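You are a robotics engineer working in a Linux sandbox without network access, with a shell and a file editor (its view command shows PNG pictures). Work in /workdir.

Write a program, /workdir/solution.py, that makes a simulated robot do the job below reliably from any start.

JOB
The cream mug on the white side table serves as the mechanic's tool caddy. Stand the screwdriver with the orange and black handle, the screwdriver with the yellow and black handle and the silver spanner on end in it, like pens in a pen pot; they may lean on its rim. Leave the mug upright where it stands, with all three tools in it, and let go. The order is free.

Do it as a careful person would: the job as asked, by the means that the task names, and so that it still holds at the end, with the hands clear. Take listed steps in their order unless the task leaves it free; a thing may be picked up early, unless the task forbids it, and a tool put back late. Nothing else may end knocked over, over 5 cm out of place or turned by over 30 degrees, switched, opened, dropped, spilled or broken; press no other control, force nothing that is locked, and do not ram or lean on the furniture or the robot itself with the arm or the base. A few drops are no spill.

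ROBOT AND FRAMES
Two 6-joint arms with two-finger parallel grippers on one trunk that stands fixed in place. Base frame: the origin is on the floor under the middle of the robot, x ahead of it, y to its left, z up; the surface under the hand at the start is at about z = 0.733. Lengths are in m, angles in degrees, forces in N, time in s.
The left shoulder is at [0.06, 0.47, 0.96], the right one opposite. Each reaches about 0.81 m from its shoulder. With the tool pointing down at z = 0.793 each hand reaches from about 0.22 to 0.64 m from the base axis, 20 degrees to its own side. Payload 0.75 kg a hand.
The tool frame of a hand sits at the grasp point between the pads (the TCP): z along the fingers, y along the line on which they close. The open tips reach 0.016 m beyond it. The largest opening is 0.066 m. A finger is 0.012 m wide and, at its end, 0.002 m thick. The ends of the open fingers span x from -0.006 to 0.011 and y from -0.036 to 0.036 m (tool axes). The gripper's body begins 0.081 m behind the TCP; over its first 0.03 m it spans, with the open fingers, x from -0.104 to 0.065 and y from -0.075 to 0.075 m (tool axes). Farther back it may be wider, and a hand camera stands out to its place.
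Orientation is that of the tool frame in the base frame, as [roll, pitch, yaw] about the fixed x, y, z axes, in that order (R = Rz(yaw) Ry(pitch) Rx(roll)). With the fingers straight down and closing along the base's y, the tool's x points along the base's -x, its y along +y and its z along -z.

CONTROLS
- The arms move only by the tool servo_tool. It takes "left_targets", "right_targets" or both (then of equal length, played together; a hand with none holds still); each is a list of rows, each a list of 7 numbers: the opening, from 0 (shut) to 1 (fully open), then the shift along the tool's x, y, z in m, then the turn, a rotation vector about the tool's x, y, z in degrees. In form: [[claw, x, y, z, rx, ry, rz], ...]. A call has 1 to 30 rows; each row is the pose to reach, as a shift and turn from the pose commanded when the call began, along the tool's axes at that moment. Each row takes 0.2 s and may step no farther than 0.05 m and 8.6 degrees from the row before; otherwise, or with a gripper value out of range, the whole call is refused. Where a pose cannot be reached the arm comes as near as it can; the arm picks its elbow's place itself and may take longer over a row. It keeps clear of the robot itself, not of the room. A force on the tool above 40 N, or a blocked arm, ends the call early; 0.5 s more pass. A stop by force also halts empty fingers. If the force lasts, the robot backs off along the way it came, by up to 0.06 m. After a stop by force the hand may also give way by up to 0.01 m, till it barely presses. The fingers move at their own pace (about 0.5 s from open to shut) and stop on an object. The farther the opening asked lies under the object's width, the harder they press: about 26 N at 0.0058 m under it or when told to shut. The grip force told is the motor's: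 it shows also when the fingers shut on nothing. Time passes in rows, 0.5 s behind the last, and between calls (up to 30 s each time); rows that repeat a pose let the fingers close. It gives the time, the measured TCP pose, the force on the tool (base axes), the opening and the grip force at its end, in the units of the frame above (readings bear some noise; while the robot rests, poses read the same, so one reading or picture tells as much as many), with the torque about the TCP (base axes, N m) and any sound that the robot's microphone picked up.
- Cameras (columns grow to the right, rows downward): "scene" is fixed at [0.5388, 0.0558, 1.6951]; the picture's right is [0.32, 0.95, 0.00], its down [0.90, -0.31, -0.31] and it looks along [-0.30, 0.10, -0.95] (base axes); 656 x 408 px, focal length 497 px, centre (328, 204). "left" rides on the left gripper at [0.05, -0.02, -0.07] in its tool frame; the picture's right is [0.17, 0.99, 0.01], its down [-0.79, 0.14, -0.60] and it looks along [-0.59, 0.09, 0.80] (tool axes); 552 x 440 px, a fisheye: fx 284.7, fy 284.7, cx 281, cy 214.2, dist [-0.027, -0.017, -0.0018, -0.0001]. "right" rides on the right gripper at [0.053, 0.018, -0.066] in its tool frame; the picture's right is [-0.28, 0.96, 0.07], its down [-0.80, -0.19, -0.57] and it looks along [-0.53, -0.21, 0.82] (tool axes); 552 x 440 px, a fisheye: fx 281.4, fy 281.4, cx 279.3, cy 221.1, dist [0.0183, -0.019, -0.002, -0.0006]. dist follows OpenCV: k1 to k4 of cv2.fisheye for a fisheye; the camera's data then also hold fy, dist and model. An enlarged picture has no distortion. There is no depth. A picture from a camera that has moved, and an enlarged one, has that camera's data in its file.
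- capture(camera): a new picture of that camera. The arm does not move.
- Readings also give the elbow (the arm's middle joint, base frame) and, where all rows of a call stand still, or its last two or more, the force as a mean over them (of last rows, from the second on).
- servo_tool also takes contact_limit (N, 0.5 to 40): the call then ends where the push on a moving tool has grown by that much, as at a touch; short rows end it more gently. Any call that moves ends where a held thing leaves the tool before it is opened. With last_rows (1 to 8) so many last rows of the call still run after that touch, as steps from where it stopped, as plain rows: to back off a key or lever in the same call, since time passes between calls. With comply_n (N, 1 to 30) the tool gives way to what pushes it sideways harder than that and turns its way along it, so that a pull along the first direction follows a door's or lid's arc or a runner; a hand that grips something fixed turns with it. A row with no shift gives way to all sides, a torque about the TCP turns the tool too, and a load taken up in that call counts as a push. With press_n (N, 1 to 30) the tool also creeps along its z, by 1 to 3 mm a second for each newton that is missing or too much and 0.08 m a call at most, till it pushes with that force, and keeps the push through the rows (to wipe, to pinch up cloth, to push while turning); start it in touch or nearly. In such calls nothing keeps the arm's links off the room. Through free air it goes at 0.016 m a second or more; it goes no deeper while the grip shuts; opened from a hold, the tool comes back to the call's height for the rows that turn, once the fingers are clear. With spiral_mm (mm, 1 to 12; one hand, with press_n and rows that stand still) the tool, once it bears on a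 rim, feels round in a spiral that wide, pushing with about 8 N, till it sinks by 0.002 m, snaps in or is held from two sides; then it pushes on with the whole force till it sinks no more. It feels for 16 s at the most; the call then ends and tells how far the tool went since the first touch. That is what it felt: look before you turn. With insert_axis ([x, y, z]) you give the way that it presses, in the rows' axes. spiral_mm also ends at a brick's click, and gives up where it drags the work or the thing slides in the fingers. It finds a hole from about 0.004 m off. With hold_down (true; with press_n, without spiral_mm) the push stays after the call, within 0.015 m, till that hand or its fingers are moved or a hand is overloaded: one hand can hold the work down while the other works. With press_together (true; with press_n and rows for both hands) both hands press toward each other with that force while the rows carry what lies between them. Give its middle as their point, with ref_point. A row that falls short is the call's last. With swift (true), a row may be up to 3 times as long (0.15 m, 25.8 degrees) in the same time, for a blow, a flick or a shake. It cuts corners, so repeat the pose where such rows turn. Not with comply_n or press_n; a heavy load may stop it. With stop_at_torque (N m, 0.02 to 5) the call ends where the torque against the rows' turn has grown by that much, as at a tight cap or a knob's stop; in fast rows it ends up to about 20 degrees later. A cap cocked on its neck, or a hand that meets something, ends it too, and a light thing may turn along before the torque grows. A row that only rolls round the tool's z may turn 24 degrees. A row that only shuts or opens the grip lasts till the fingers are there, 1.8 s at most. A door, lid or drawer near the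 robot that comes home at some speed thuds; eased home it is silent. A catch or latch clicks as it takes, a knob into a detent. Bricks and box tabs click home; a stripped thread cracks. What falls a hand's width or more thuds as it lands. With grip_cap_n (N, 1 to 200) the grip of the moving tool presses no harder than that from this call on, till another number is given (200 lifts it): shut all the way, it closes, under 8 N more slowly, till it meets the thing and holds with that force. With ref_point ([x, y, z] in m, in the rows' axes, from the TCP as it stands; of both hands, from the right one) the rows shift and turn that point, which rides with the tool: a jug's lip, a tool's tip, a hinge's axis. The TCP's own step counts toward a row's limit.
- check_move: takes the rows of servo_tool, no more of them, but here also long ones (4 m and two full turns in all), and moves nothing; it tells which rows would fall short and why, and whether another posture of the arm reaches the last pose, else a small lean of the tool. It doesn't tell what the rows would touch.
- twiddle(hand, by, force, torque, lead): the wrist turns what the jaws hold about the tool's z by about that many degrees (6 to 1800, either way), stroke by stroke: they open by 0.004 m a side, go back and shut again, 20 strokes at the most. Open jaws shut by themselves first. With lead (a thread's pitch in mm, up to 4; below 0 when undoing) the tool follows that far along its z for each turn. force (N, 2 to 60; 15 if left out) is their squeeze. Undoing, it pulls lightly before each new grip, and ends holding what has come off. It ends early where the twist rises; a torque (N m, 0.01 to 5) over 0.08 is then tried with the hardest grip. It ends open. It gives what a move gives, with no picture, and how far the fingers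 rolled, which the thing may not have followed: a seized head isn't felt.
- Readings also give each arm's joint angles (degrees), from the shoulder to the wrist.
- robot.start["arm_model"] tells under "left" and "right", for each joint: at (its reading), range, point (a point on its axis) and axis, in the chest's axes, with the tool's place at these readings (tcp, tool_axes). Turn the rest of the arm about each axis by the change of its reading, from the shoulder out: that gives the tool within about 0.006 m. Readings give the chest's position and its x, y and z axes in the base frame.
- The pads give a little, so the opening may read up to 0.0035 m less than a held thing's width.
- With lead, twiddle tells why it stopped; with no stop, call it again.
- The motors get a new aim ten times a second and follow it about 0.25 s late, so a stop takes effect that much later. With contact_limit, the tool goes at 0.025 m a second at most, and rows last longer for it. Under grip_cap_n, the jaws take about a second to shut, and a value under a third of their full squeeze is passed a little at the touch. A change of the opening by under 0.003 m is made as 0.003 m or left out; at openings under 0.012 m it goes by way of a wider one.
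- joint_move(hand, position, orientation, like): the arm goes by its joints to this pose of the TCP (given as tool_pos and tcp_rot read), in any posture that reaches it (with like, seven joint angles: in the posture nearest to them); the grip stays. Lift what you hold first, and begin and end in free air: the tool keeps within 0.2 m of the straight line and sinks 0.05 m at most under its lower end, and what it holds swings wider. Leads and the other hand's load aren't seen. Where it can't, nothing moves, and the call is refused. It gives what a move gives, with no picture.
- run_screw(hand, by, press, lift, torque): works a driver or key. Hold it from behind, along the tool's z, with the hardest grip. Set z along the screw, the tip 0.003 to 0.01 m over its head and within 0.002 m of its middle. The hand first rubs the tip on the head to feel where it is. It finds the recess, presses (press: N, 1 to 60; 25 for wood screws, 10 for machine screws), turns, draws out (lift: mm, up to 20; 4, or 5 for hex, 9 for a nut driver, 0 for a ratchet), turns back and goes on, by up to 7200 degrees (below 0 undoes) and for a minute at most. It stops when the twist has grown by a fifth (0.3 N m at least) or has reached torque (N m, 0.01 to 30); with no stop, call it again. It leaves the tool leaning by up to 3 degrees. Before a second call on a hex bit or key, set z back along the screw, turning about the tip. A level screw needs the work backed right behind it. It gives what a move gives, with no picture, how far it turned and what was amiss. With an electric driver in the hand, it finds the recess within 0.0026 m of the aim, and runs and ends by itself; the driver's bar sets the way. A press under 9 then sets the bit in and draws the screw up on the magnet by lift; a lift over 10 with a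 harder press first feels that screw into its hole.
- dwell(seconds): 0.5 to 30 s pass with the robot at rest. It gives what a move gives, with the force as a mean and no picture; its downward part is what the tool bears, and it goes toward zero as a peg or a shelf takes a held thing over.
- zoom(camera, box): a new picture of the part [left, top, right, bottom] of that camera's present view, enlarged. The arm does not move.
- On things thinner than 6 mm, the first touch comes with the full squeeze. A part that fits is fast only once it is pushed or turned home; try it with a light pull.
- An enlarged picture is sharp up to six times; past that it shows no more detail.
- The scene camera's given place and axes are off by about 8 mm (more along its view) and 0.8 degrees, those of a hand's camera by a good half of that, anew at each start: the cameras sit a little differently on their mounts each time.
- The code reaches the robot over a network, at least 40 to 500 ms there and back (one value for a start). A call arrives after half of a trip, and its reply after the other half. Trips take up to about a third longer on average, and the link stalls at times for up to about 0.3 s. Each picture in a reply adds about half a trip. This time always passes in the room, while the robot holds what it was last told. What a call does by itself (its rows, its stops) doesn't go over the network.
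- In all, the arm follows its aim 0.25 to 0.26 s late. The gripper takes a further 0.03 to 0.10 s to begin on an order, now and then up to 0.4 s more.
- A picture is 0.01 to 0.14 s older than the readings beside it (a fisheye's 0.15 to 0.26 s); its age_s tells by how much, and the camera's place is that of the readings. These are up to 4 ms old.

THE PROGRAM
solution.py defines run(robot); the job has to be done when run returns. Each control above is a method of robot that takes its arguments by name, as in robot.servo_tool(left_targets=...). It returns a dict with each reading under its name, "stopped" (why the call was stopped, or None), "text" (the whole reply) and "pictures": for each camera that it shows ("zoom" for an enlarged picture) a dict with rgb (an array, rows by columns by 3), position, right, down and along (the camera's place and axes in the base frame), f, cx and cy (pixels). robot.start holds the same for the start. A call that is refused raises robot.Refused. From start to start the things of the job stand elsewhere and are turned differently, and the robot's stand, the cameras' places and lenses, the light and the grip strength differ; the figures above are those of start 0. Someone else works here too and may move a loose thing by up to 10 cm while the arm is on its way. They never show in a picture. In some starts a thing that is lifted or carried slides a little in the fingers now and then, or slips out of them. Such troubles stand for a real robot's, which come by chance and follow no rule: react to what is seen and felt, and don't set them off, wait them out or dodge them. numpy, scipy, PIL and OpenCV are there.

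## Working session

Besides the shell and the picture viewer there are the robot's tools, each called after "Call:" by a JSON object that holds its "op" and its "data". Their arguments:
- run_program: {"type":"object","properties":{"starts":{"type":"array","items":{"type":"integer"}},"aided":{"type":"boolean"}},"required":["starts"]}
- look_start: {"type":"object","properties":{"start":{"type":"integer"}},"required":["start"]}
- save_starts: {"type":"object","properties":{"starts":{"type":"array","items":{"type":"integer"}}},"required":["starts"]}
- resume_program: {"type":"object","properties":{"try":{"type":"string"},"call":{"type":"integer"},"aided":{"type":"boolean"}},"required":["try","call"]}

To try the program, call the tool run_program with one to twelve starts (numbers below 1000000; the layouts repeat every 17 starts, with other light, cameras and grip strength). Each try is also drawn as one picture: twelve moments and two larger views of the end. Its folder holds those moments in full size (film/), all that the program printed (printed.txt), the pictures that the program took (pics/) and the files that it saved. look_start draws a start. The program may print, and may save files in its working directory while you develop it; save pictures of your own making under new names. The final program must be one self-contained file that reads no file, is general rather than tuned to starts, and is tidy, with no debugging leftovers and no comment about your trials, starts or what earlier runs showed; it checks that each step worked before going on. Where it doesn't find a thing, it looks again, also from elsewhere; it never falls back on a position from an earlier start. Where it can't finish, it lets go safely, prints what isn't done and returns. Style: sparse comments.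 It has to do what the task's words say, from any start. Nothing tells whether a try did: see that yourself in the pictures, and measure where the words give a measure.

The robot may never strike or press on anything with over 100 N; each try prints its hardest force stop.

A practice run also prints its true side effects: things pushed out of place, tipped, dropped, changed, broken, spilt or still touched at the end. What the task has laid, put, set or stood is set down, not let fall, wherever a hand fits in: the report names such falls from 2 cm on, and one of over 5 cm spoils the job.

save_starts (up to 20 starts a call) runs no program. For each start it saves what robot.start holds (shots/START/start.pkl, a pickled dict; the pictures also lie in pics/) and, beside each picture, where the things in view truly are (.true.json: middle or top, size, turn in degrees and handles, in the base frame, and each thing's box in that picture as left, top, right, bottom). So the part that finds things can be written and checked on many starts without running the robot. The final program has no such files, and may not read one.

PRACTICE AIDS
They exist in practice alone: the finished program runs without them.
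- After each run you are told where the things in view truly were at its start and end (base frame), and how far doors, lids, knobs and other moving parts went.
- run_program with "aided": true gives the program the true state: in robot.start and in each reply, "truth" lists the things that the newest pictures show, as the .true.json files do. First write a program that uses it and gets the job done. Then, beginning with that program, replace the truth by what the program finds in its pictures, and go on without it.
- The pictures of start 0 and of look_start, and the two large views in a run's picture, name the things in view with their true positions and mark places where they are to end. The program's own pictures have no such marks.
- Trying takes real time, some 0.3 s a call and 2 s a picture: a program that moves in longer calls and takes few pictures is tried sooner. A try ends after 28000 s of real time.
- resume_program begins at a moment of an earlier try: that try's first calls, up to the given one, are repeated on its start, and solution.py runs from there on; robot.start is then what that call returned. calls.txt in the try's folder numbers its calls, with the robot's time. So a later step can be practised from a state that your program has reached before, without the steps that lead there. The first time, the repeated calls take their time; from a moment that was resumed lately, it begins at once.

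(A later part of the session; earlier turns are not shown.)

```bash
cd /workdir && cat src/a_geom.py src/b_world.py src/c_arm.py
```

```text
"""Stand two screwdrivers and a spanner on end in the mug."""
import itertools
from dataclasses import dataclass

import cv2
import numpy as np
from scipy.spatial.transform import Rotation

X, Y, UP = np.eye(3)
HANDS = ("left", "right")
SIDE = {"left": 1, "right": -1}
FINGERS_DOWN = np.diag([-1.0, 1, -1])

UPPER_ARM, FOREARM, HAND = np.array([0.05955, 0.0, 0.3]), 0.3, 0.1997
# Tighter than the joints' range: no stretched elbow and no straight wrist.
Q_MIN = np.radians([-130, -80, 36, -170, 16, -171])
Q_MAX = np.radians([130, 64, 165, 170, 121, 171])
PLATE_FRONT, PLATE_TOP = 0.168, 0.835
TABLE_GUESS = 0.733
FULL_OPENING = 0.066

MUG_RADIUS, MUG_INNER, MUG_HEIGHT, MUG_FLOOR = 0.039, 0.035, 0.095, 0.007
MUG_DEPTH = MUG_HEIGHT - MUG_FLOOR


# ---------------------------------------------------------------- geometry

def norm(v):
    return np.linalg.norm(v, axis=-1)


def unit(v):
    return v / np.maximum(norm(v), 1e-12)[..., None]


def turn(axis, degrees):
    a = np.radians(np.asarray(degrees, float))[..., None, None]
    K = np.cross(np.eye(3), axis)
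    return np.eye(3) + np.sin(a) * K + (1 - np.cos(a)) * (K @ K)


def apply(R, v):
    return (R @ v[..., None])[..., 0]


def heading(degrees):
    a = np.radians(degrees)
    return np.stack([np.cos(a), np.sin(a), 0 * a], -1)


def bearing(v):
    return np.degrees(np.arctan2(v[..., 1], v[..., 0]))


def segment_distance(points, a, b):
    t = np.clip((points - a) @ (b - a) / max((b - a) @ (b - a), 1e-12), 0, 1)
    return norm(points - a - t[..., None] * (b - a))


def shoulder(hand):
    return np.array([0.06, 0.47 * SIDE[hand], 0.96])


def forward(hand, q):
    """TCP position, tool axes and elbow for joint angles q (any batch shape)."""
    d = np.degrees(q)
    waist = turn(UP, d[..., 0])
    elbow = shoulder(hand) + waist @ turn(Y, d[..., 1]) @ UPPER_ARM
    fore = waist @ turn(Y, d[..., 1] + d[..., 2])
    R = fore @ turn(UP, d[..., 3]) @ turn(Y, d[..., 4]) @ turn(UP, d[..., 5])
    return elbow + FOREARM * fore[..., 2] + HAND * R[..., 2], R, elbow


def inverse(hand, p, R):
    """Joint angles with the elbow up and the wrist bent forward."""
    w = p - HAND * R[..., 2] - shoulder(hand)
    upper, crank = norm(UPPER_ARM), np.arctan2(UPPER_ARM[0], UPPER_ARM[2])
    bend = np.arccos(np.clip((norm(w) ** 2 - upper ** 2 - FOREARM ** 2) / (2 * upper * FOREARM), -1, 1))
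    waist = np.arctan2(w[..., 1], w[..., 0])
    lift = np.arctan2(norm(w[..., :2]), w[..., 2]) - np.arctan2(FOREARM * np.sin(bend), upper + FOREARM * np.cos(bend))
    fore = turn(UP, np.degrees(waist)) @ turn(Y, np.degrees(lift + bend))
    M = np.swapaxes(fore, -1, -2) @ R
    return np.stack([waist, lift - crank, bend + crank, np.arctan2(M[..., 1, 2], M[..., 0, 2]),
                     np.arccos(np.clip(M[..., 2, 2], -1, 1)), np.arctan2(M[..., 2, 1], -M[..., 2, 0])], -1)


def joint_margin(q):
    return np.degrees(np.minimum(q - Q_MIN, Q_MAX - q).min(-1))


def fingertips(opening):
    return np.array([(x, y * opening / 2, 0.016) for x in (-0.002, 0.008) for y in (1, -1)])


def gripper_balls(hand, opening):
    """Balls (x, y, z, radius) in the tool frame that cover the gripper; the first ten are the fingers."""
    h = opening / 2
    half = [(0.002, h + 0.001, 0.010, 0.006), (0.001, h + 0.003, -0.008, 0.011), (0, h + 0.008, -0.030, 0.018),
            (0.012, h + 0.014, -0.056, 0.019), (-0.012, h + 0.014, -0.056, 0.019),
            (0.009, 0.060, -0.095, 0.023), (-0.009, 0.060, -0.095, 0.023), (0, 0.025, -0.102, 0.034)]
    balls = [(x, s * y, z, r) for x, y, z, r in half for s in (1, -1)]
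    return np.array(balls + [(0.056, -0.015 * SIDE[hand], -0.076, 0.017), (-0.089, 0, -0.121, 0.036),
                             (-0.045, 0, -0.125, 0.024), (0, 0, -0.135, 0.035), (0, 0, -0.17, 0.036),
                             (0, 0, -0.2, 0.04)])


# ---------------------------------------------------------------- the things

@dataclass(frozen=True)
class Kind:
    """A tool's nominal shape and handling; distances run from its upper end (handle's end, spanner's jaw)."""
    length: float
    axis_height: float
    droop: float
    profile: tuple
    opening: float
    lean: float
    play: tuple
    sure_match: float
    lying_match: float
    held_match: float
    standing_match: float

    def radius(self, s):
        return np.interp(s, *np.transpose(self.profile))


DRIVER = Kind(length=0.204, axis_height=0.0155, droop=3.3, opening=0.055, lean=21, play=(0.018, 0.006, 0.01, 6, 24),
              sure_match=0.68, lying_match=0.47, held_match=0.62, standing_match=0.52,
              profile=((0, 0.008), (0.003, 0.013), (0.008, 0.016), (0.049, 0.016), (0.061, 0.0155), (0.07, 0.014),
                       (0.081, 0.012), (0.095, 0.013), (0.1, 0.011), (0.1025, 0.003), (0.204, 0.003)))
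SPANNER = Kind(length=0.174, axis_height=0.004, droop=0, opening=0.036, lean=25, play=(0.018, 0.004, 0.007, 2, 24),
               sure_match=0.45, lying_match=0.35, held_match=0.48, standing_match=0.22,
               profile=((0, 0.009), (0.007, 0.013), (0.015, 0.015), (0.023, 0.013), (0.029, 0.0095), (0.045, 0.007),
                        (0.152, 0.006), (0.158, 0.009), (0.1635, 0.0105), (0.170, 0.008), (0.174, 0.003)))
KINDS = {"spanner": SPANNER, "yellow screwdriver": DRIVER, "orange screwdriver": DRIVER}


@dataclass
class Tool:
    """A tool's upper end and its axes: toward the tip, across, and out of its face. May be a batch."""
    name: str
    end: np.ndarray
    axes: np.ndarray

    @property
    def kind(self):
        return KINDS[self.name]

    @property
    def axis(self):
        return self.axes[..., 0]

    @property
    def tip(self):
        return self.at(self.kind.length)

    def at(self, s):
        return self.end + s * self.axis

    def along(self, s):
        return self.end[..., None, :] + np.asarray(s)[:, None] * self.axis[..., None, :]

    def balls(self, count=17):
        s = np.linspace(0.008, self.kind.length - 0.004, count)
        return self.along(s), self.kind.radius(s)

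    def distance(self, points):
        thick = 0.09 if self.kind is DRIVER else 0.02
        return np.minimum(segment_distance(points, self.at(0.012), self.at(thick)) - 0.016,
                          segment_distance(points, self.at(thick), self.tip) - self.kind.radius(0.13))

    def __getitem__(self, i):
        return Tool(self.name, self.end[i], self.axes[i])

    def seen_from(self, p, R):
        back = np.swapaxes(R, -1, -2)
        return Tool(self.name, apply(back, self.end - p), back @ self.axes)

    def carried_to(self, p, R):
        return Tool(self.name, p + apply(R, self.end), R @ self.axes)

    def shifted(self, shift):
        return Tool(self.name, self.end + shift, self.axes)

    def turned_to(self, axes, about):
        return Tool(self.name, self.at(about) - about * axes[..., 0], axes)

    def varied(self, x, about):
        """Shifted by x[:3] along its own axes, then swung by x[3] and pitched by x[4] degrees."""
        axes = self.axes @ turn(UP, x[..., 3]) @ turn(Y, x[..., 4])
        return self.turned_to(axes, about).shifted(apply(self.axes, x[..., :3]))


def flat_tool(name, middle, yaw, table):
    kind = KINDS[name]
    axes = turn(UP, yaw) @ turn(Y, kind.droop)
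    middle = middle[..., :1] * X + middle[..., 1:2] * Y + (table + kind.axis_height) * UP
    return Tool(name, middle - kind.length / 2 * heading(yaw) - 0.045 * axes[..., 0] * UP, axes)


def leaning_tool(name, foot, rest):
    """The tool with its tip at foot that passes through the point rest, face up."""
    axis = unit(foot - rest)
    across = unit(np.cross(UP, axis))
    return Tool(name, foot - KINDS[name].length * axis, np.stack([axis, across, np.cross(axis, across)], -1))


class World:
    """Where the table, the mug and the tools are believed to be."""

    def __init__(self):
        self.height = TABLE_GUESS
        self.overview = None
        self.mug = None
        self.mug_handle = None
        self.lying = {}
        self.standing = {}
        self.scene_error = np.zeros(3)
        self.setbacks = 0
        self.rng = np.random.default_rng(0)

    def correct(self, shift):
        """Move everything by what a hand found the scene camera to be off."""
        self.height += shift[2]
        self.mug = self.mug + shift
        self.scene_error = self.scene_error + shift * [1, 1, 0]
        self.overview.move(shift)
        for tools in (self.lying, self.standing):
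            tools.update({name: tool.shifted(shift) for name, tool in tools.items()})

    def lay(self, tool):
        self.lying[tool.name] = tool
        self.standing.pop(tool.name, None)

    def choose(self, costs):
        """The index of the least cost; after repeated setbacks chance has a say, so that a retry differs."""
        return (costs - 0.12 * np.clip(self.setbacks - 1, 0, 4) * self.rng.gumbel(size=len(costs))).argmin()

    def gaps(self, centres, radii, skip=()):
        """Free distance from each ball to the nearest thing."""
        x, z = centres[..., 0], centres[..., 2]
        gap = np.ones(x.shape)
        if "robot" not in skip:
            gap = np.hypot(np.maximum(x - PLATE_FRONT, 0), np.maximum(z - PLATE_TOP, 0))
            for hand in HANDS:
                gap = np.minimum(gap, segment_distance(centres, shoulder(hand), shoulder(hand) - 0.12 * UP) - 0.075)
        if "table" not in skip:
            gap = np.minimum(gap, z - self.height)
        if self.mug is not None and "mug" not in skip:
            out = norm(centres[..., :2] - self.mug[:2]) - MUG_RADIUS
            gap = np.minimum(gap, np.hypot(np.maximum(out, 0), np.maximum(z - self.mug[2] - MUG_HEIGHT, 0)))
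            if self.mug_handle is None:
                gap = np.minimum(gap, np.hypot(out - 0.01, z - self.mug[2] - 0.055) - 0.03)
            else:
                gap = np.minimum(gap, norm(centres - self.mug - 0.049 * self.mug_handle - 0.055 * UP) - 0.03)
        for name, tool in {**self.lying, **self.standing}.items():
            if name not in skip:
                gap = np.minimum(gap, tool.distance(centres))
        return gap - radii

    def room_for(self, places):
        """Free distance round a tool laid at each of these places; 0 where bare table isn't seen all round."""
        name = places.name
        room = self.gaps(*places.balls(7), skip=(name, "table")).min(-1)
        spine = places.along(np.linspace(-0.04, places.kind.length + 0.04, 8))
        ground = np.concatenate([spine + side * places.axes[:, None, :, 1] for side in (-0.05, 0, 0.05)], 1)
        bare = self.overview.colour_at("table", ground, 0.006) > 0.4
        known = self.gaps(ground, 0, skip=("table", "robot")) < 0.03
        return room * (bare | known).all(1)

    def clearance(self, hand, q, opening, held=None, skip=(), on_table=False):
        """Least free distance of the arm, and of what it holds, for each row of joint angles."""
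        p, R, elbow = forward(hand, q)
        balls = gripper_balls(hand, opening)
        if held is not None:
            balls = np.vstack([balls, np.column_stack(held.balls())])
        wrist = p - HAND * R[..., 2]
        forearm = wrist[..., None, :] + np.linspace(0.2, 1, 5)[:, None] * (elbow - wrist)[..., None, :]
        centres = np.concatenate([p[..., None, :] + balls[:, :3] @ np.swapaxes(R, -1, -2), forearm], -2)
        radii = np.r_[balls[:, 3], [0.04] * 5]
        fingers = self.gaps(centres[..., :10, :], radii[:10], (*skip, "table") if on_table else skip)
        return np.minimum(fingers.min(-1), self.gaps(centres[..., 10:, :], radii[10:], skip).min(-1))



# ---------------------------------------------------------------- the arms

class Setback(Exception):
    """A step did not work out; the job is looked at afresh."""


class Arm:
    def __init__(self, robot, hand):
        self.robot, self.hand = robot, hand
        self.signs = np.array([-SIDE[hand], 1, 1, -SIDE[hand], 1, -SIDE[hand]])
        self.parking = np.radians([40 * SIDE[hand], -30, 100, 0, 100, 0])
        self.opening = FULL_OPENING
        self.held = self.grasp = self.way_out = self.camera = None
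        self.camera_error, self.camera_match = np.zeros(3), 0.55
        self.read(robot.start)
        self.guess_command()

    def read(self, reply):
        self.p = np.array(reply[self.hand + "_tool_pos"])
        self.R = Rotation.from_euler("xyz", reply[self.hand + "_tcp_rot"], degrees=True).as_matrix()
        self.q = np.radians(np.delete(reply[self.hand + "_joint angles"], 2)) * self.signs
        self.width = reply[self.hand + "_width"]
        if reply["stopped"]:
            self.guess_command()
        if self.width < 0.003 or "left the tool" in (reply["stopped"] or ""):
            self.held = None
        return reply["stopped"]

    def guess_command(self):
        self.command = self.q - (joint_lag(self.q, 1) + joint_lag(self.q, -1)) / 2

    def place_camera(self, view):
        """Correct a view of this hand's camera for the error of its mount."""
        if self.width > FULL_OPENING - 0.0006:
            error, match = camera_error(view, self.p, self.R)
            if match > self.camera_match:
                self.camera_error, self.camera_match = error, match
        view.move(self.R @ self.camera_error)
        self.camera = (view.eye - self.p) @ self.R

    def send(self, commands, openings, **options):
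        """Play joint commands as rows of servo_tool; returns why it stopped, or None."""
        for i in range(0, len(commands), 30):
            p0, R0, _ = forward(self.hand, self.command)
            p, R, _ = forward(self.hand, np.array(commands[i:i + 30]))
            rows = np.c_[np.clip(np.divide(openings[i:i + 30], FULL_OPENING), 0, 1), (p - p0) @ R0,
                         Rotation.from_matrix(R0.T @ R).as_rotvec(degrees=True)]
            self.command = commands[i:i + 30][-1]
            held = self.held
            stopped = self.read(self.robot.servo_tool(**{self.hand + "_targets": rows.tolist()}, **options))
            if stopped or held is not self.held:
                return stopped or f"the {held.name} slipped out"
        return None

    def follow(self, path, speed=0.2, **options):
        """Move through the joint angles of path, leading each joint by its lag."""
        commands, previous, lag = [self.command], self.q, self.q - self.command
        for q in path:
            moving = np.abs(q - previous) > np.radians(0.12)
            lag = np.where(moving, joint_lag(q, q - previous), lag)
            previous = np.where(moving, q, previous)
            commands.append(q - lag)
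        commands = np.array(commands)
        p, R, _ = forward(self.hand, commands)
        shifts = norm(np.diff(p, axis=0))
        turns = np.degrees(Rotation.from_matrix(np.swapaxes(R[:-1], 1, 2) @ R[1:]).magnitude())
        swings = np.degrees(np.abs(np.diff(commands, axis=0)).max(1))
        rows = np.r_[0, np.cumsum(np.max([shifts / (0.2 * speed), turns / 7, swings / 10], 0) + 1e-6)]
        at = np.linspace(0, rows[-1], int(np.ceil(rows[-1])) + 1)[1:]
        commands = np.transpose([np.interp(at, rows, c) for c in commands.T])
        stopped = self.send(commands, [self.opening] * len(commands), **options)
        if not stopped:
            self.command = self.command + 0.7 * (self.q - path[-1])
        return stopped

    def line(self, p, R=None, speed=0.08, **options):
        path = straight(self.hand, self.p, self.R, p, self.R if R is None else R)
        if joint_margin(path[-1]) < -12 or np.abs(np.diff(np.vstack([self.q, path]), axis=0)).max() > 0.6:
            raise Setback("the arm cannot go there")
        return self.follow(path, speed, **options)

    def press(self, direction, force, rows):
        """Creep along direction till the hand bears on something with that force."""
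        # Close to the shoulder the joints' friction passes for more force.
        force += float(np.interp(norm((self.p - shoulder(self.hand))[:2]), (0.18, 0.32), (4, 0)))
        axis = (direction @ self.R).tolist()
        stopped = self.send([self.command] * rows, [self.opening] * rows, press_n=force, insert_axis=axis)
        if not stopped:
            self.command = self.q
        return stopped

    def grip(self, opening, rows=3):
        steps = np.r_[np.linspace(min(self.width, FULL_OPENING), opening, rows + 1)[1:], [opening] * 2]
        self.opening = opening
        return self.send([self.command] * len(steps), steps)


def joint_lag(q, direction):
    """How far friction and weight leave each joint from its command after a move that way."""
    reach = norm(UPPER_ARM) * np.sin(q[1] + 0.2) + FOREARM * np.sin(q[1] + q[2])
    rising = [-0.2, 0.2, -0.3, -0.4, -0.5, -0.3]
    falling = [0.2, 5.2 * reach, 1.0, 0.4, 0.5, 0.3]
    return np.radians(np.where(direction > 0, rising, falling))


def straight(hand, p0, R0, p1, R1):
    """Joint angles along a straight move, without its first pose."""
    twist = Rotation.from_matrix(R0.T @ R1).as_rotvec()
    t = np.linspace(0, 1, int(max(norm(p1 - p0) / 0.008, norm(twist) / 0.04)) + 3)[1:, None]
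    return inverse(hand, p0 + t * (p1 - p0), R0 @ Rotation.from_rotvec(t * twist).as_matrix())


def route(world, arm, goal):
    """The lowest clear way to the joint angles goal: up, across and down."""
    def usable(path, margin):
        return np.abs(np.diff(path, axis=0)).max() < 0.3 and joint_margin(path).min() > min(margin, 0) - 4

    def climb(q, shift):
        p, R, _ = forward(arm.hand, q)
        path = np.vstack([q, straight(arm.hand, p, R, p + shift, R)])
        return path if usable(path, joint_margin(q)) else None

    def across(a, b):
        by_joints = np.linspace(a, b, int(np.degrees(np.abs(b - a).max()) / 3) + 2)
        p, R, _ = forward(arm.hand, by_joints)
        direct = inverse(arm.hand, np.linspace(p[0], p[-1], len(p)), R)
        carry = arm.held is not None and usable(np.vstack([a, direct, b]), joint_margin(by_joints).min())
        return direct if carry else by_joints

    def swing(q, degrees):
        return np.linspace(q, q - np.radians([0, degrees, 0, 0, 0, 0]), degrees // 2 + 1)

    def exits(q):
        ways = [q[None]] + [climb(q, h * UP) for h in (0.05, 0.1, 0.16, 0.24)] + [swing(q, d) for d in (14, 28, 44)]
        return [w for w in ways if w is not None and w[-1, 1] > Q_MIN[1] - 0.3]

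    options = []
    for out, back in itertools.product(exits(arm.q), exits(goal)):
        path = np.vstack([out, across(out[-1], back[-1]), back[::-1]])
        gaps = world.clearance(arm.hand, path, max(arm.width, arm.opening), arm.held)
        gone = np.r_[0, np.cumsum(norm(np.diff(forward(arm.hand, path)[0], axis=0)))]
        wanted = np.minimum(0.04, np.minimum(gaps[0] + 0.15 * gone, gaps[-1] + 0.15 * (gone[-1] - gone)) - 0.004)
        lack = max((wanted - gaps).max(), 0)
        options.append((gone[-1] + 40 * lack, lack, path))
        if lack == 0 and len(options) == 1:
            break
    _, lack, path = min(options, key=lambda o: o[0])
    if lack > 0.025:
        raise Setback("there is no clear way")
    return path[1:]
```

```bash
cd /workdir && cat src/d_view.py; cat tmp/t25.py; cat dev/build.sh; cat dev/wrap.py
```

```text
# ---------------------------------------------------------------- pictures

def ramp(x, zero, one):
    return np.clip((x - zero) / (one - zero), 0, 1)


def blur(image, sigma):
    return cv2.GaussianBlur(image, (0, 0), sigma)


def lookup(image, pixels):
    grid = pixels.reshape(-1, pixels.shape[-2], 2).astype(np.float32)
    return cv2.remap(image, grid, None, cv2.INTER_LINEAR).reshape(pixels.shape[:-1] + image.shape[2:])


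class View:
    """One picture with its camera, its edges, and its colours relative to the white table."""

    def __init__(self, picture, white=None):
        self.eye, self.moved = np.array(picture["position"], float), np.zeros(3)
        self.axes = Rotation.from_matrix(np.column_stack([picture[k] for k in ("right", "down", "along")])).as_matrix()
        self.focal = np.array([picture["f"], picture.get("fy", picture["f"])])
        self.centre = np.array([picture["cx"], picture["cy"]]) - 0.5
        self.fisheye = picture["dist"] if picture.get("model") == "fisheye" else None
        rgb = blur(picture["rgb"].astype(np.float32), 0.7)
        self.size = np.array(rgb.shape[1::-1])
        self.white = self.table_colour(rgb) if white is None else white
        self.layers, self.blurred = {}, {}
        self.finger = np.zeros((2, 3))
        self.find_colours(rgb / self.white)
        self.find_edges(rgb / self.white)
        self.find_top()

    def move(self, shift):
        self.eye, self.moved = self.eye + shift, self.moved + shift

    def mask_finger(self, p, R, width):
        """Note the two planes through the camera that bound what the nearer finger hides."""
        side = np.sign((self.eye - p) @ R[:, 1])
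        edge = np.array([[0.009, width / 2 - 0.0005, 0.016], [0.028, width / 2 + 0.0072, -0.05]]) * [1, side, 1]
        tip, root = p + edge @ R.T - self.eye
        self.finger = np.array([side * np.cross(root, tip), np.cross(tip, R[:, 1])])

    def hides(self, points):
        return ((points - self.eye) @ self.finger.T > 0).all(-1)

    def bend(self, angle):
        return angle * np.polyval([*self.fisheye[::-1], 1], np.minimum(angle, 1.3) ** 2)

    def project(self, points):
        d = (points - self.eye) @ self.axes
        if self.fisheye is None:
            scale = 1 / np.maximum(d[..., 2], 1e-4)
        else:
            off = np.hypot(d[..., 0], d[..., 1]) + 1e-9
            scale = self.bend(np.arctan2(off, d[..., 2])) / off
        return d[..., :2] * scale[..., None] * self.focal + self.centre

    def rays(self, pixels):
        xy = (pixels - self.centre) / self.focal
        angles = np.linspace(0, 1.3, 200)
        angle = np.arctan(norm(xy)) if self.fisheye is None else np.interp(norm(xy), self.bend(angles), angles)
        return np.concatenate([unit(xy) * np.sin(angle)[..., None], np.cos(angle)[..., None]], -1) @ self.axes.T

    def on_plane(self, pixels, z):
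        rays = self.rays(pixels)
        return self.eye + rays * (z - self.eye[2]) / np.minimum(rays[..., 2:], -1e-3)

    def shows(self, points):
        pixels = self.project(points)
        in_lens = self.fisheye is None or norm((pixels - self.centre) / self.focal) < 0.98
        return np.all((pixels > 2) & (pixels < self.size - 3), -1) & in_lens

    def table_colour(self, rgb):
        pixels = np.mgrid[2:self.size[0]:4, 2:self.size[1]:4].reshape(2, -1).T
        x, y, _ = self.on_plane(pixels, TABLE_GUESS).T
        inside = (x > 0.25) & (x < 0.62) & (np.abs(y) < 0.5)
        colours = rgb[pixels[:, 1], pixels[:, 0]][inside if inside.sum() > 200 else slice(None)]
        low, high = np.percentile(colours.sum(1), [65, 92])
        return np.maximum(np.median(colours[(colours.sum(1) >= low) & (colours.sum(1) <= high)], 0), 1)

    def find_colours(self, rgb):
        red, green, blue = np.moveaxis(rgb, -1, 0)
        light = rgb.max(-1)
        warmth = (red - blue) / (red + 0.08)
        hue = (green - blue) / np.maximum(red - blue, 0.02)
        vivid = ramp(warmth, 0.33, 0.45)
        self.layers.update({
            "yellow screwdriver": vivid * ramp(hue, 0.5, 0.62) * ramp(hue, 1.25, 1.1),
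            "orange screwdriver": vivid * ramp(hue, 0.58, 0.46) * ramp(hue, 0.03, 0.12),
            "cream": ramp(warmth, 0.05, 0.11) * ramp(warmth, 0.45, 0.35) * ramp(light, 0.2, 0.3),
            "dark": ramp(light, 0.55, 0.42) * (1 - vivid),
            "table": ramp(light, 0.55, 0.75) * ramp(np.abs(warmth), 0.13, 0.07),
            "light": light})

    def find_edges(self, rgb):
        red, green, blue = np.moveaxis(np.log(rgb + 0.15), -1, 0)
        planes = np.dstack([(red + green + blue) / 3, 2 * blur(red - green, 1), 2 * blur(blue - (red + green) / 2, 1)])
        gx, gy = cv2.Scharr(planes, -1, 1, 0) / 32, cv2.Scharr(planes, -1, 0, 1) / 32
        a, b = (gx * gx - gy * gy).sum(-1), 2 * (gx * gy).sum(-1)
        strength, angle = np.hypot(a, b) ** 0.5, np.arctan2(b, a) / 2
        self.normals = np.dstack([np.cos(angle), np.sin(angle)])
        dx, dy = np.moveaxis(self.normals * strength[..., None] * 10000, -1, 0).astype(np.int16)
        crisp = cv2.morphologyEx(strength, cv2.MORPH_TOPHAT, np.ones((7, 7)))
        self.edges = (cv2.Canny(dx, dy, 100, 180, L2gradient=True) > 0) * ramp(crisp, 0.005, 0.035)
        brighter = np.sign(gx[..., 0] * self.normals[..., 0] + gy[..., 0] * self.normals[..., 1])
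        self.layers["edge"] = np.dstack([np.cos(2 * angle), np.sin(2 * angle)]) * self.edges[..., None]
        self.layers["step"] = self.normals * (self.edges * brighter)[..., None]
        self.layers["busy"] = self.edges

    def find_top(self):
        """The table top is the hull of the largest plain patch of its colour."""
        plain = (self.layers["table"] > 0.5) & (blur(self.edges, 1) < 0.15)
        patches, _ = cv2.findContours(plain.astype(np.uint8), cv2.RETR_EXTERNAL, cv2.CHAIN_APPROX_SIMPLE)
        self.layers["top"] = np.zeros(plain.shape, np.float32)
        if patches:
            cv2.fillConvexPoly(self.layers["top"], cv2.convexHull(max(patches, key=cv2.contourArea)), 1)

    def sample(self, layer, pixels, sigma):
        if (layer, sigma) not in self.blurred:
            gain = 2.5 * sigma if layer in ("edge", "step", "busy") else 1
            self.blurred[layer, sigma] = gain * blur(self.layers[layer].astype(np.float32), sigma)
        return lookup(self.blurred[layer, sigma], pixels)

    def sigma(self, points, slack):
        """The blur in pixels that forgives slack metres at these points."""
        pixels = slack * self.focal[0] / norm(points.reshape(-1, 3).mean(0) - self.eye)
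        return float(1.5 ** np.clip(np.round(np.log(pixels) / np.log(1.5)), 0, 6))

    def colour_at(self, layer, points, slack):
        return self.sample(layer, self.project(points), self.sigma(points, slack))

    def edge_at(self, points, tangents, slack, signed=False):
        """How well an edge runs along each tangent; if signed, it must be darker to its left."""
        pixels = self.project(points)
        tx, ty = np.moveaxis(unit(self.project(points + 2e-4 * tangents) - pixels), -1, 0)
        a, b = np.moveaxis(self.sample("step" if signed else "edge", pixels, self.sigma(points, slack)), -1, 0)
        match = b * tx - a * ty if signed else a * (ty * ty - tx * tx) - 2 * b * tx * ty
        return np.tanh(1.3 * np.maximum(match, 0))

    def edge_seeds(self, z):
        """Places and bearings, on the plane at z, of the edges near the table top."""
        near_table = blur(self.layers["table"].astype(np.float32), 12) > 0.3
        rows, columns = np.nonzero((self.edges > 0.5) & near_table)
        pixels = np.c_[columns, rows].astype(float)
        points = self.on_plane(pixels, z)
        bearings = bearing(self.on_plane(pixels + self.normals[rows, columns][:, ::-1] * [1, -1], z) - points)
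        keep = np.flatnonzero((points[:, 0] > 0.1) & (points[:, 0] < 0.8) & (np.abs(points[:, 1]) < 0.8))
        keep = keep[::len(keep) // 3000 + 1]
        return points[keep], bearings[keep]


def arc(middle, radius, degrees):
    return middle + radius * heading(np.array(degrees)), heading(np.array(degrees) + 90)


def stroke(a, b, count):
    return np.linspace(a, b, count + 2)[1:-1], np.tile(unit(np.subtract(b, a)), (count, 1))


def drawing(parts):
    """Points and tangents of arcs and strokes."""
    return np.array([np.vstack(column) for column in zip(*parts)])


DRIVER_SIDE = drawing([arc([0.008, 0.008, 0], 0.008, [98, 106, 115, 126, 140, 156, 170]),
                       stroke([0.005, 0.016, 0], [0.06, 0.016, 0], 6),
                       stroke([0.056, 0.0165, 0], [0.083, 0.0118, 0], 3),
                       stroke([0.081, 0.012, 0], [0.095, 0.013, 0], 2),
                       arc([0.095, 0.007, 0], 0.006, [85, 78, 71, 63, 52, 35]),
                       stroke([0.125, 0.003, 0], [0.208, 0.003, 0], 7)])
HEAD, RING = np.array([0.0145, 0, 0.0005]), np.array([0.163, 0, 0.0042])
SPANNER_BODY = drawing([arc(RING - 0.001 * UP, 0.0105, range(-100, 101, 40)),
                        arc(HEAD, 0.0146, [55, 75, 95, 115, -55, -75, -95, -115]),
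                        arc(HEAD + 0.0015 * UP, 0.0146, [160, 180, 200]),
                        *[stroke([0.04, y * 0.0069, 0], [0.152, y * 0.0059, 0], 9) for y in (1, -1)],
                        *[stroke([0.026, y * 0.0097, 0], [0.044, y * 0.0069, 0], 2) for y in (1, -1)]])
SPANNER_HOLE = drawing([arc(RING, 0.0072, range(0, 360, 36))])
SPANNER_JAW = drawing([stroke([-0.013, y * 0.0067, 0.002], [0.002, y * 0.0067, 0.002], 3) for y in (1, -1)]
                      + [stroke([0.002, y * 0.0067, 0.002], [0.0057, 0, 0.002], 1) for y in (1, -1)]) @ turn(UP, -15)
SPANNER_JAW[0] += HEAD
FINGERS = drawing([stroke(*(np.array(ends) * [1, y, 1])[::y], count) for y in (1, -1) for *ends, count in (
    ([0.0138, 0.0499, -0.014], [0.0079, 0.0363, 0.016], 8), ([0.0079, 0.0335, 0.016], [-0.0017, 0.0335, 0.016], 4),
    ([-0.0017, 0.0335, 0.016], [-0.0163, 0.0375, -0.024], 8))])


def driver_match(view, tool, slack, on_table):
    """How well a screwdriver's outline and colours fit; no bare table may show where its shaft lies."""
    (s, radius, _), (run, rise, _) = DRIVER_SIDE.transpose(0, 2, 1)
    slope = rise / run
    axis, sight = tool.axis[..., None, :], (view.eye - tool.end)[..., None, :]
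    ahead = (sight * axis).sum(-1)
    facing = sight - ahead[..., None] * axis
    away, facing = norm(facing), unit(facing)
    across = np.cross(axis, facing)
    cos = (radius + slope * (ahead - s)) / away
    on_outline = np.abs(cos) < 1
    cos = np.clip(cos, -1, 1)[..., None]
    outline = 0
    for side in (1, -1):
        radial = cos * facing + side * np.sqrt(1 - cos ** 2) * across
        points = tool.along(s) + radius[:, None] * radial
        tangents = unit(np.cross(radial - slope[:, None] * axis, view.eye - points))
        outline = outline + (view.edge_at(points, tangents, slack) * on_outline).sum(-1)
    outline = outline / (2 * np.maximum(on_outline.sum(-1), 10))

    def skin(layer, stations):
        middle, r = tool.along(stations), DRIVER.radius(stations)[:, None]
        points = np.concatenate([middle + r * (0.8 * facing + side * across) for side in (0.55, -0.55)], -2)
        return view.colour_at(layer, points, slack).mean(-1)

    cap, collar = skin(tool.name, [0.004, 0.009, 0.015]), skin(tool.name, [0.087, 0.092, 0.097])
    colours = (cap + skin("dark", [0.026, 0.04, 0.058, 0.074]) + collar) / 3
    point = view.edge_at(tool.along([0.204]), across, slack) + view.colour_at("dark", tool.along([0.197]), slack)
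    match = (0.5 * outline + 0.42 * colours + 0.04 * point[..., 0]) * ramp(cap + collar, -0.6, 0.6)
    if not on_table:
        return match
    shaft = tool.along(np.linspace(0.115, 0.19, 6))
    bare = view.colour_at("table", shaft, slack) * ramp(view.colour_at("busy", shaft, 0.003), 0.4, 0.1)
    return match - 0.3 * bare.mean(-1)


def spanner_match(view, tool, slack, on_table):
    """How well the spanner's edges fit, on either face; on the table there must be none just outside them."""
    def placed(points):
        return tool.end[..., None, :] + points @ np.swapaxes(tool.axes, -1, -2)

    def edges(part, signed=False):
        points, tangents = placed(part[0]), part[1] @ np.swapaxes(tool.axes, -1, -2)
        return np.where(view.hides(points), 0.6, view.edge_at(points, tangents, slack, signed)).mean(-1)

    jaw = np.maximum(edges(SPANNER_JAW), edges(SPANNER_JAW * [1, -1, 1]))
    hole = (edges(SPANNER_HOLE) + edges(SPANNER_HOLE, on_table)) / 2
    shank = tool.along(np.linspace(0.025, 0.15, 8))
    painted = sum(view.colour_at(name, shank, slack).mean(-1) for name in KINDS if KINDS[name] is DRIVER)
    match = 0.65 * edges(SPANNER_BODY) + 0.2 * hole + 0.15 * jaw - 0.5 * painted
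    if not on_table:
        return match
    gap = 0.002 + 2 * slack + 2 * norm(tool.tip - view.eye).mean() / view.focal[0]
    s = np.linspace(0.005, 0.165, 9)
    around = [np.c_[s, y * (SPANNER.radius(s) + gap), 0 * s] for y in (1, -1)]
    around += [[x, y, 0] for x in (-gap, SPANNER.length + 2 * gap + 0.004) for y in (-0.008, 0, 0.008)]
    return match - 0.5 * view.colour_at("busy", placed(np.vstack(around)), slack).mean(-1)


def strip_match(view, tool, slack):
    """How well a lone thin strip fits, which is all that shows of a spanner that rests on its narrow side."""
    strip = tool.along(np.linspace(0.004, 0.17, 12))
    beside = [strip + side * tool.axes[..., None, :, 1] for side in (0.025, -0.025)]
    around = np.concatenate([*beside, tool.along([-0.02, 0.195])], -2)
    return (np.tanh(2 * view.colour_at("busy", strip, slack + 0.002)).mean(-1)
            - 0.5 * view.colour_at("busy", around, slack + 0.002).max(-1))


def tool_match(view, tool, slack, on_table=True):
    return (driver_match if tool.kind is DRIVER else spanner_match)(view, tool, slack, on_table)


RIM = heading(np.arange(0, 360, 10))


def rim_marks(view, mug, slack):
    """For each place round the rim: does the picture show a cream rim with the shaded inside next to it?"""
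    top = mug[..., None, :] + (MUG_HEIGHT - 0.001) * UP
    step = view.edge_at(top + MUG_INNER * RIM, np.cross(UP, RIM), slack, signed=True)
    cream = np.minimum(view.colour_at("cream", top + (MUG_INNER - 0.003) * RIM, slack),
                       view.colour_at("cream", top + (MUG_INNER + 0.0015) * RIM, slack) + 0.4)
    return step * cream


def search(match, guesses, steps, slacks, rivals=3):
    """Climb match(x, slack) from the best distinct guesses; returns the best x and its match."""
    rng = np.random.default_rng(0)
    steps = np.array(steps, float)
    if not len(guesses):
        return np.zeros(len(steps)), 0.0
    values = np.concatenate([match(part, slacks[0]) for part in np.array_split(guesses, len(guesses) // 1500 + 1)])
    means = []
    for _ in range(rivals):
        means.append(guesses[values.argmax()])
        values[norm((guesses - means[-1]) / steps) < 4] = -1
    means = np.array(means)
    spread = np.tile(np.diag(steps), (rivals, 1, 1))
    for slack in np.repeat(slacks, 4):
< truncated lines 285-303 >
...05])


def find_mug(view, table):
    def match(x, slack):
        return rim_marks(view, x, slack).mean(-1) - (20 * (x[..., 2] - table)) ** 2

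    points, bearings = view.edge_seeds(table + MUG_HEIGHT)
    guesses = np.vstack([points + MUG_INNER * heading(bearings + side) - MUG_HEIGHT * UP for side in (90, -90)])
    return search(match, guesses, [0.003, 0.003, 0.003], [0.003, 0.001])


def find_lying(view, name, table, shape_match=tool_match):
    """Fit a tool on the table; x is its middle, its yaw, and a height that makes up for its size."""
    def tool(x):
        return flat_tool(name, x[..., :2], x[..., 2], x[..., 3:])

    def match(x, slack):
        t = tool(x)
        beside = np.concatenate([t.along([0.02, 0.06, 0.1, 0.14]) + side * t.axes[..., None, :, 1]
                                 for side in (0.03, -0.03)], -2)
        on_table = ramp(view.colour_at("table", beside, slack).mean(-1), -0.3, 0.7)
        if t.kind is SPANNER:
            on_table *= ramp(view.colour_at("top", t.along([0.06, 0.1]), 0.008).mean(-1), 0.4, 0.9)
        return shape_match(view, t, slack) * on_table - (5 * (x[..., 3] - table)) ** 2

    kind = KINDS[name]
    station = 0.045 if kind is DRIVER else 0.09
    points, bearings = view.edge_seeds(table + kind.axis_height)
    guesses = []
    for flip, side in itertools.product((0, 180), (90, -90)):
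        on_axis = points + kind.radius(station) * heading(bearings + side)
        middle = on_axis + (kind.length / 2 - station) * heading(bearings + flip)
        guesses.append(np.c_[middle[:, :2], bearings + flip, np.full(len(points), table)])
    x, value = search(match, np.vstack(guesses), [0.004, 0.004, 4, 0.004], [0.003, 0.0015, 0.001], 5)
    return flat_tool(name, view.on_plane(view.project(x[[0, 1, 3]]), table), x[2], table), value


def find_standing(view, name, mug):
    """Fit a tool with its tip on the mug's floor; x[:2] is the tip's place and x[2:] where it passes the rim."""
    def tool(x):
        foot, rest = x[..., :2] @ [X, Y] + MUG_FLOOR * UP, x[..., 2:] @ [X, Y] + MUG_HEIGHT * UP
        return leaning_tool(name, mug + foot, mug + rest)

    def match(x, slack):
        foot, rest = x[..., :2], x[..., 2:]
        outside = np.maximum(np.maximum(norm(foot) - MUG_INNER, norm(rest) - MUG_RADIUS), 0)
        value = tool_match(view, tool(x), slack, False) - 30 * outside
        if KINDS[name] is DRIVER:
            return value
        # The spanner is faint in the mug: it must also lean on the rim and cover it there.
        out = heading(bearing(rest)[..., None] + [-5, 0, 5])
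        rim = view.edge_at(mug + MUG_HEIGHT * UP + MUG_INNER * out, np.cross(UP, out), 0.0015, signed=True).mean(-1)
        upright = np.maximum(0.031 - norm(rest), 0) + np.maximum(0.05 - norm(rest - foot), 0)
        return value - 0.3 * rim - 30 * upright

    guesses = scatter(np.full(4, MUG_INNER), 12000)
    x, value = search(match, guesses, [0.004, 0.004, 0.002, 0.002], [0.003, 0.0015, 0.0008], 5)
    return tool(x), value


def refit_tool(view, guess, about, reach, stiffness, on_table):
    """Fit a tool within reach (as in Tool.varied) of a guess; stiffness is what each full departure costs."""
    def match(x, slack):
        return tool_match(view, guess.varied(x, about), slack, on_table) - (x / reach) ** 2 @ stiffness

    steps = np.minimum(reach, [0.005, 0.003, 0.005, 2.5, 3])
    x, value = search(match, scatter(reach, 4500), steps, [0.003, 0.0015, 0.0007, 0.0007])
    tool = guess.varied(x, about)
    return tool, value / max(view.shows(tool.balls()[0]).mean(), 0.55)


def find_handle(view, mug):
    """The way the mug's handle points, or None."""
    out = heading(np.arange(0, 360, 4))[:, None]
    across = np.cross(UP, out)
    crest = mug + np.array([0.046, 0.053, 0.06, 0.067])[:, None] * out + 0.076 * UP
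    sides = sum(view.edge_at(crest + side * across, out, 0.0015) for side in (0.006, -0.006)) / 2
    beside = sum(view.colour_at("cream", crest + side * across, 0.0015) for side in (0.014, -0.014)) / 2
    match = (view.colour_at("cream", crest, 0.0015) * (sides + 1 - beside) / 2).mean(1)
    return out[match.argmax(), 0] if match.max() > 0.25 else None


def mug_match(view, rim, up, slack):
    """How well a mug seen from close above fits, by its rim and its floor; rim is the rim's middle."""
    rim, up = rim[..., None, :], up[..., None, :]
    around = unit(np.cross(up, RIM))
    out = np.cross(around, up)

    def off_axis(points, depth):
        rays, centre = points - view.eye, rim - depth * up - view.eye
        return norm(rays * ((centre * up).sum(-1) / (rays * up).sum(-1))[..., None] - centre)

    lip = view.colour_at("cream", rim + (MUG_INNER + 0.001) * out, slack)
    inner = view.edge_at(rim + MUG_INNER * out - 0.001 * up, around, slack, signed=True)
    outer = view.edge_at(rim + MUG_RADIUS * out - 0.002 * up, around, slack)
    beyond, floor = rim + (MUG_RADIUS + 0.004) * out, rim - MUG_DEPTH * up + (MUG_INNER - 0.0015) * out
    past_wall = np.minimum(off_axis(beyond, MUG_HEIGHT), off_axis(beyond, MUG_HEIGHT / 3)) > MUG_RADIUS
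    wrong = (view.colour_at("cream", beyond, slack) * past_wall
             + view.colour_at("table", rim + (MUG_INNER - 0.002) * out, slack))
    bottom = (view.edge_at(floor, around, slack, signed=True) * view.colour_at("cream", floor + 0.004 * out, slack)
              * (off_axis(floor, 0) < MUG_INNER - 0.002))
    return (lip * (0.4 * inner + 0.3 * outer) + 0.4 * bottom - 0.3 * wrong).mean(-1)


class MugFix:
    """The rim's middle, and the tilt that the hand's camera sees in the mug, which is the hand's own error."""

    def __init__(self, mug):
        self.state = np.r_[mug + MUG_HEIGHT * UP, 0, 0]
        self.doubt = np.array([0.018, 0.018, 0.01, 4, 4])
        self.found = False

    @staticmethod
    def tilt(state):
        return turn(X, state[..., 3]) @ turn(Y, state[..., 4])

    def look(self, view, tcp):
        """Refine the fix; returns whether the view bears it out, as far as the fingers let it be seen."""
        def righted(x):
            return np.concatenate([tcp + apply(np.swapaxes(self.tilt(x), -1, -2), x[..., :3] - tcp), x[..., 3:]], -1)

        def match(x, slack):
            departure = norm((righted(x) - self.state) / self.doubt)
            return mug_match(view, x[..., :3], self.tilt(x)[..., 2], slack) - 0.005 * departure ** 2

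        expected = tcp + self.tilt(self.state) @ (self.state[:3] - tcp)
        x = np.r_[expected, self.state[3:]]
        for reach in (self.doubt * [3.5, 3.5, 2, 0.5, 0.5], [0, 0, 0, 10, 10]):
            x, value = search(match, x + scatter(reach, 2500), [0.003, 0.003, 0.005, 2, 2], [0.002, 0.001, 0.0007])
        if value > 0.12:
            self.state, self.doubt, self.found = righted(x), np.array([0.007, 0.007, 0.006, 1.5, 1.5]), True
            return True
        glimpsed = value > 0.04 and norm(x[:3] - expected) < 0.015
        return self.found and (glimpsed or view.hides(expected + MUG_INNER * RIM).mean() > 0.7)

    def off_axis(self, arm):
        """How far the held tool's tip is from the mug's axis."""
        return norm((arm.p + self.tilt(self.state).T @ arm.R @ arm.held.tip - self.state[:3])[:2])

    def pose(self, way, held, above_rim):
        return self.state[:3] - MUG_HEIGHT * UP + way.tcp(held, above_rim), self.tilt(self.state) @ way.R
exec(open('/workdir/dev/common.py').read())
def desc(g):
    z=g.R[:,2];return 's%.3f %s pitch %.0f roll %.0f sw %.0f'%(g.station,'A' if g.R[0,0]<0 else 'B',np.degrees(np.arcsin(z[0])),np.degrees(np.arctan2(z[1],-z[2])),np.degrees(np.arcsin(g.R[0,1])))
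for i,n in ((2,'yellow'),(10,'orange'),(11,'orange'),(12,'orange'),(7,'yellow')):
  for lim in (64,67):
    Q_MAX[1]=np.radians(lim);print('layout',i,lim)
    w=truth_world(json.load(open(f'shots/{i}/pics/000_scene.true.json'))['things']);t=w.lying[n+' screwdriver'];G=GRASPS[DRIVER]
    C=np.array([grasp_cost(w,h,t,G) for h in HANDS])
    for s in np.unique(G.station):
        c=np.where(G.station==s,C,np.inf);h,k=np.unravel_index(c.argmin(),c.shape)
        if np.isfinite(c.min()):
            q=inverse(HANDS[h],*G[k].pose(t));print('   ',HANDS[h],desc(G[k]),'%.1f'%c.min(),np.degrees(q).round(),'clear %.0f'%(1000*w.clearance(HANDS[h],q,0.055,skip=[t.name],on_table=True)))
#!/bin/bash
cd /workdir
python - "$1" <<'P'
import glob,sys
s='\n\n\n'.join(open(f).read().strip() for f in sorted(glob.glob('src/*.py')))+'\n'
if sys.argv[1]!='final': s+=open('dev/wrap.py').read()
open('solution.py','w').write(s);compile(s,'solution.py','exec');print(len(s.splitlines()),'lines')
P


# ======== development instrumentation
import pickle,time,inspect,traceback,functools
np.set_printoptions(precision=4,suppress=True,linewidth=200)
LOG=open('log.txt','w');REC=[];ST={'clock':0,'truth':None,'job':None,'F':None}
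def log(*a): print('%6.1f'%ST['clock'],*a,file=LOG,flush=True)
def mm(v): return np.round(np.asarray(v)*1000,1)
def where():
    return '/'.join(f.function for f in inspect.stack(0)[::-1] if f.function in vars(Job) and f.function not in('work','advance','view','attempt','outlooks','close_in','sight_mug','look_at_held'))
def show_truth(T):
    mug=[t for t in T if t['name']=='rod pot']
    if not mug: return
    m=np.array(mug[0]['top']);o='      TRUE mug %s'%mm(m)
    for t in T:
        if t['name'] in('rod pot','mug'): continue
        c=np.array(t['centre'])
        if norm(c[:2]-m[:2])<0.16 and c[2]>m[2]+0.025:
            if 'screw' in t['name']: d=unit(c-np.array(t['handles'][0]));L=0.102
            else: d=-(heading(t['yaw'])*abs(np.cos(np.radians(t['tilt'])))+UP*np.sin(np.radians(t['tilt'])));L=0.087
            o+=' | %s tip %s lean %.0f to %.0f'%(t['name'][:3],mm(c+L*d-m-(L>0.1)*0.01*np.cos(np.radians(t['tilt']))*UP).round().astype(int),np.degrees(np.arccos(-d[2])),bearing(-d))
    log(o)
class Proxy:
    def __init__(s,r): s._r=r;s.start=r.start;s.Refused=r.Refused
    def __getattr__(s,k):
        f=getattr(s._r,k)
        def g(**kw):
            try: r=f(**kw)
            except s.Refused as e: log('REFUSED',k,e);raise
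            if r.get('clock') is not None: ST['clock']=r['clock']
            T=r.pop('truth',None)
            if k in('capture','zoom'):
                job=ST['job'];arm=job.arms.get(kw['camera']);pic=dict(next(iter(r['pictures'].values())))
                pic['rgb']=cv2.imencode('.png',pic['rgb'])[1]
                REC.append(dict(i=len(REC),tag=where(),kind=k,cam=kw['camera'],pic=pic,truth=T,clock=ST['clock'],white=job.whites.get(kw['camera']),
                    arm=arm and dict(p=arm.p,R=arm.R,q=arm.q,width=arm.width,held=arm.held and (arm.held.name,arm.held.end,arm.held.axes)),
                    mug=job.world.mug,standing={n:(t.end,t.axes) for n,t in job.world.standing.items()},fits=[]))
                log('  pic',len(REC)-1,REC[-1]['tag'],k,kw['camera'])
                if T and k=='capture' and 'pick' not in REC[-1]['tag']: show_truth(T)
            else:
                ST['F']=r
                if r.get('stopped'): log('  STOP',k,r['stopped'][:150])
            return r
        return g
def patch(owner,name,after=None,before=None):
    f=owner[name] if isinstance(owner,dict) else getattr(owner,name)
    def g(*a,**k):
        if before: before(*a,**k)
        r=f(*a,**k)
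        if after: after(r,*a,**k)
        return r
    if isinstance(owner,dict): owner[name]=g
    else: setattr(owner,name,g)
def desc(g):
    z=g.R[:,2];return 's%.3f %s pitch %.0f roll %.0f sw %.0f'%(g.station,'A' if g.R[0,0]<0 else 'B',np.degrees(np.arcsin(z[0])),np.degrees(np.arctan2(z[1],-z[2])),np.degrees(np.arcsin(g.R[0,1])))
def a_line(r,arm,p,R=None,**k): log('  line',arm.hand,mm(p),'err',mm(arm.p-p),'q',np.degrees(arm.q).round().astype(int),'F',ST['F'][arm.hand+'_wrist_force'],'w',arm.width)
patch(Arm,'line',a_line)
patch(Arm,'grip',lambda r,arm,*a,**k:log('  grip',a,arm.width,'z',mm(arm.p[2])))
patch(Job,'travel',lambda r,job,arm,q,*a,**k:log('  travel',arm.hand,np.degrees(q).round().astype(int),'err',mm(arm.p-forward(arm.hand,q)[0]),'w',arm.width))
def a_refit(r,view,guess,about,*a,**k):
    t,v=r[:2];REC[-1]['fits'].append(('tool',t.name,t.end,t.axes,v,guess.end,guess.axes));A=REC[-1]['arm']
    h=t.seen_from(A['p'],A['R']) if A else t
    log('    fit %s %.2f'%(t.name[:6],v),'moved',mm((t.at(about)-guess.at(about))@guess.axes),'hand',mm(h.at(about)),'tip',mm(h.tip))
patch(globals(),'refit_tool',a_refit)
def a_lying(r,view,name,*a): t,v=r;REC[-1-(REC[-1]['kind']=='zoom')]['fits'].append(('tool',t.name,t.end,t.axes,v,None,None));log('    lying %s %.2f'%(name[:6],v),mm(t.at(t.kind.length/2)),'%.0f'%bearing(t.axis))
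patch(globals(),'find_lying',a_lying)
patch(globals(),'find_mug',lambda r,*a,**k:(REC[-1]['fits'].append(('mug',r[0],r[1],None)),log('    mug %.2f'%r[1],mm(r[0]))))
patch(globals(),'find_handle',lambda r,*a:log('    handle',r is not None and round(bearing(r))))
patch(globals(),'search',lambda r,*a,**k:ST.update(val=r[1]))
def a_look(v,fix,view,tcp,*a,**k):
    v=ST['val']
    x=np.r_[tcp+fix.tilt(fix.state)@(fix.state[:3]-tcp),fix.state[3:]];REC[-1]['fits'].append(('mug2',x,v,ST['old'],fix.state));log('    rim %.2f'%v,'change',mm(fix.state[:3]-ST['old'][:3]),'rim',mm(fix.state[:3]),'tilt',fix.state[3:].round(1))
patch(Job,'view',lambda v,*a,**k:REC[-1].update(moved=v.moved,white=v.white))
patch(Job,'close_up',lambda v,*a,**k:REC[-1].update(moved=v.moved,white=v.white))
def a_stand(r,view,name,*a): t,v=r;REC[-1]['fits'].append(('tool',t.name,t.end,t.axes,v,None,None)) if v>t.kind.sure_match else 0;log('    standing %s %.2f'%(name[:6],v),'lean %.0f to %.0f'%(np.degrees(np.arccos(-t.axis[2])),bearing(-t.axis)))
patch(globals(),'find_standing',a_stand)
patch(MugFix,'off_axis',lambda r,*a:log('    off axis',mm(r)))
patch(World,'correct',lambda r,w,s:log('  correct',mm(s)))
patch(Arm,'press',lambda r,arm,*a:log('  press moved',mm(arm.p-ST['p0']),'F',ST['F'][arm.hand+'_wrist_force'],'z',mm(arm.p[2])),lambda arm,*a:ST.update(p0=arm.p))
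patch(MugFix,'look',a_look,lambda fix,*a,**k:ST.update(old=fix.state))
patch(Job,'pick',before=lambda job,arm,t,g:log('PICK',arm.hand,t.name,desc(g)))
patch(Job,'lay_down',before=lambda job,arm,*a:log('LAY',arm.hand))
patch(Job,'insert',before=lambda job,arm,*a:log('INSERT',arm.hand))
patch(Job,'survey',before=lambda job,*a:log('SURVEY'))
patch(globals(),'plan_insertion',lambda r,w,h,*a:'insert' in where() and log('  way cost %.1f az %.0f lean %.0f'%(r[1],bearing(r[0].R[:,2]),bearing(r[0].lean)),'entry tip',mm(r[0].tip(0.02)-0.007*UP),'seated tip',mm(r[0].tip(-MUG_DEPTH)-0.007*UP)))
patch(Setback,'__init__',before=lambda s,*a:log('SETBACK',*a,where()))
patch(Job,'__init__',lambda r,job,*a:ST.update(job=job))
run0=run
def run(robot):
    t0=time.time();ST['aided']=robot.start.pop('truth',None) is not None
    try: run0(Proxy(robot))
    except BaseException: log(traceback.format_exc());raise
    finally: pickle.dump(REC,open('log.pkl','wb'));log('real',round(time.time()-t0))
```

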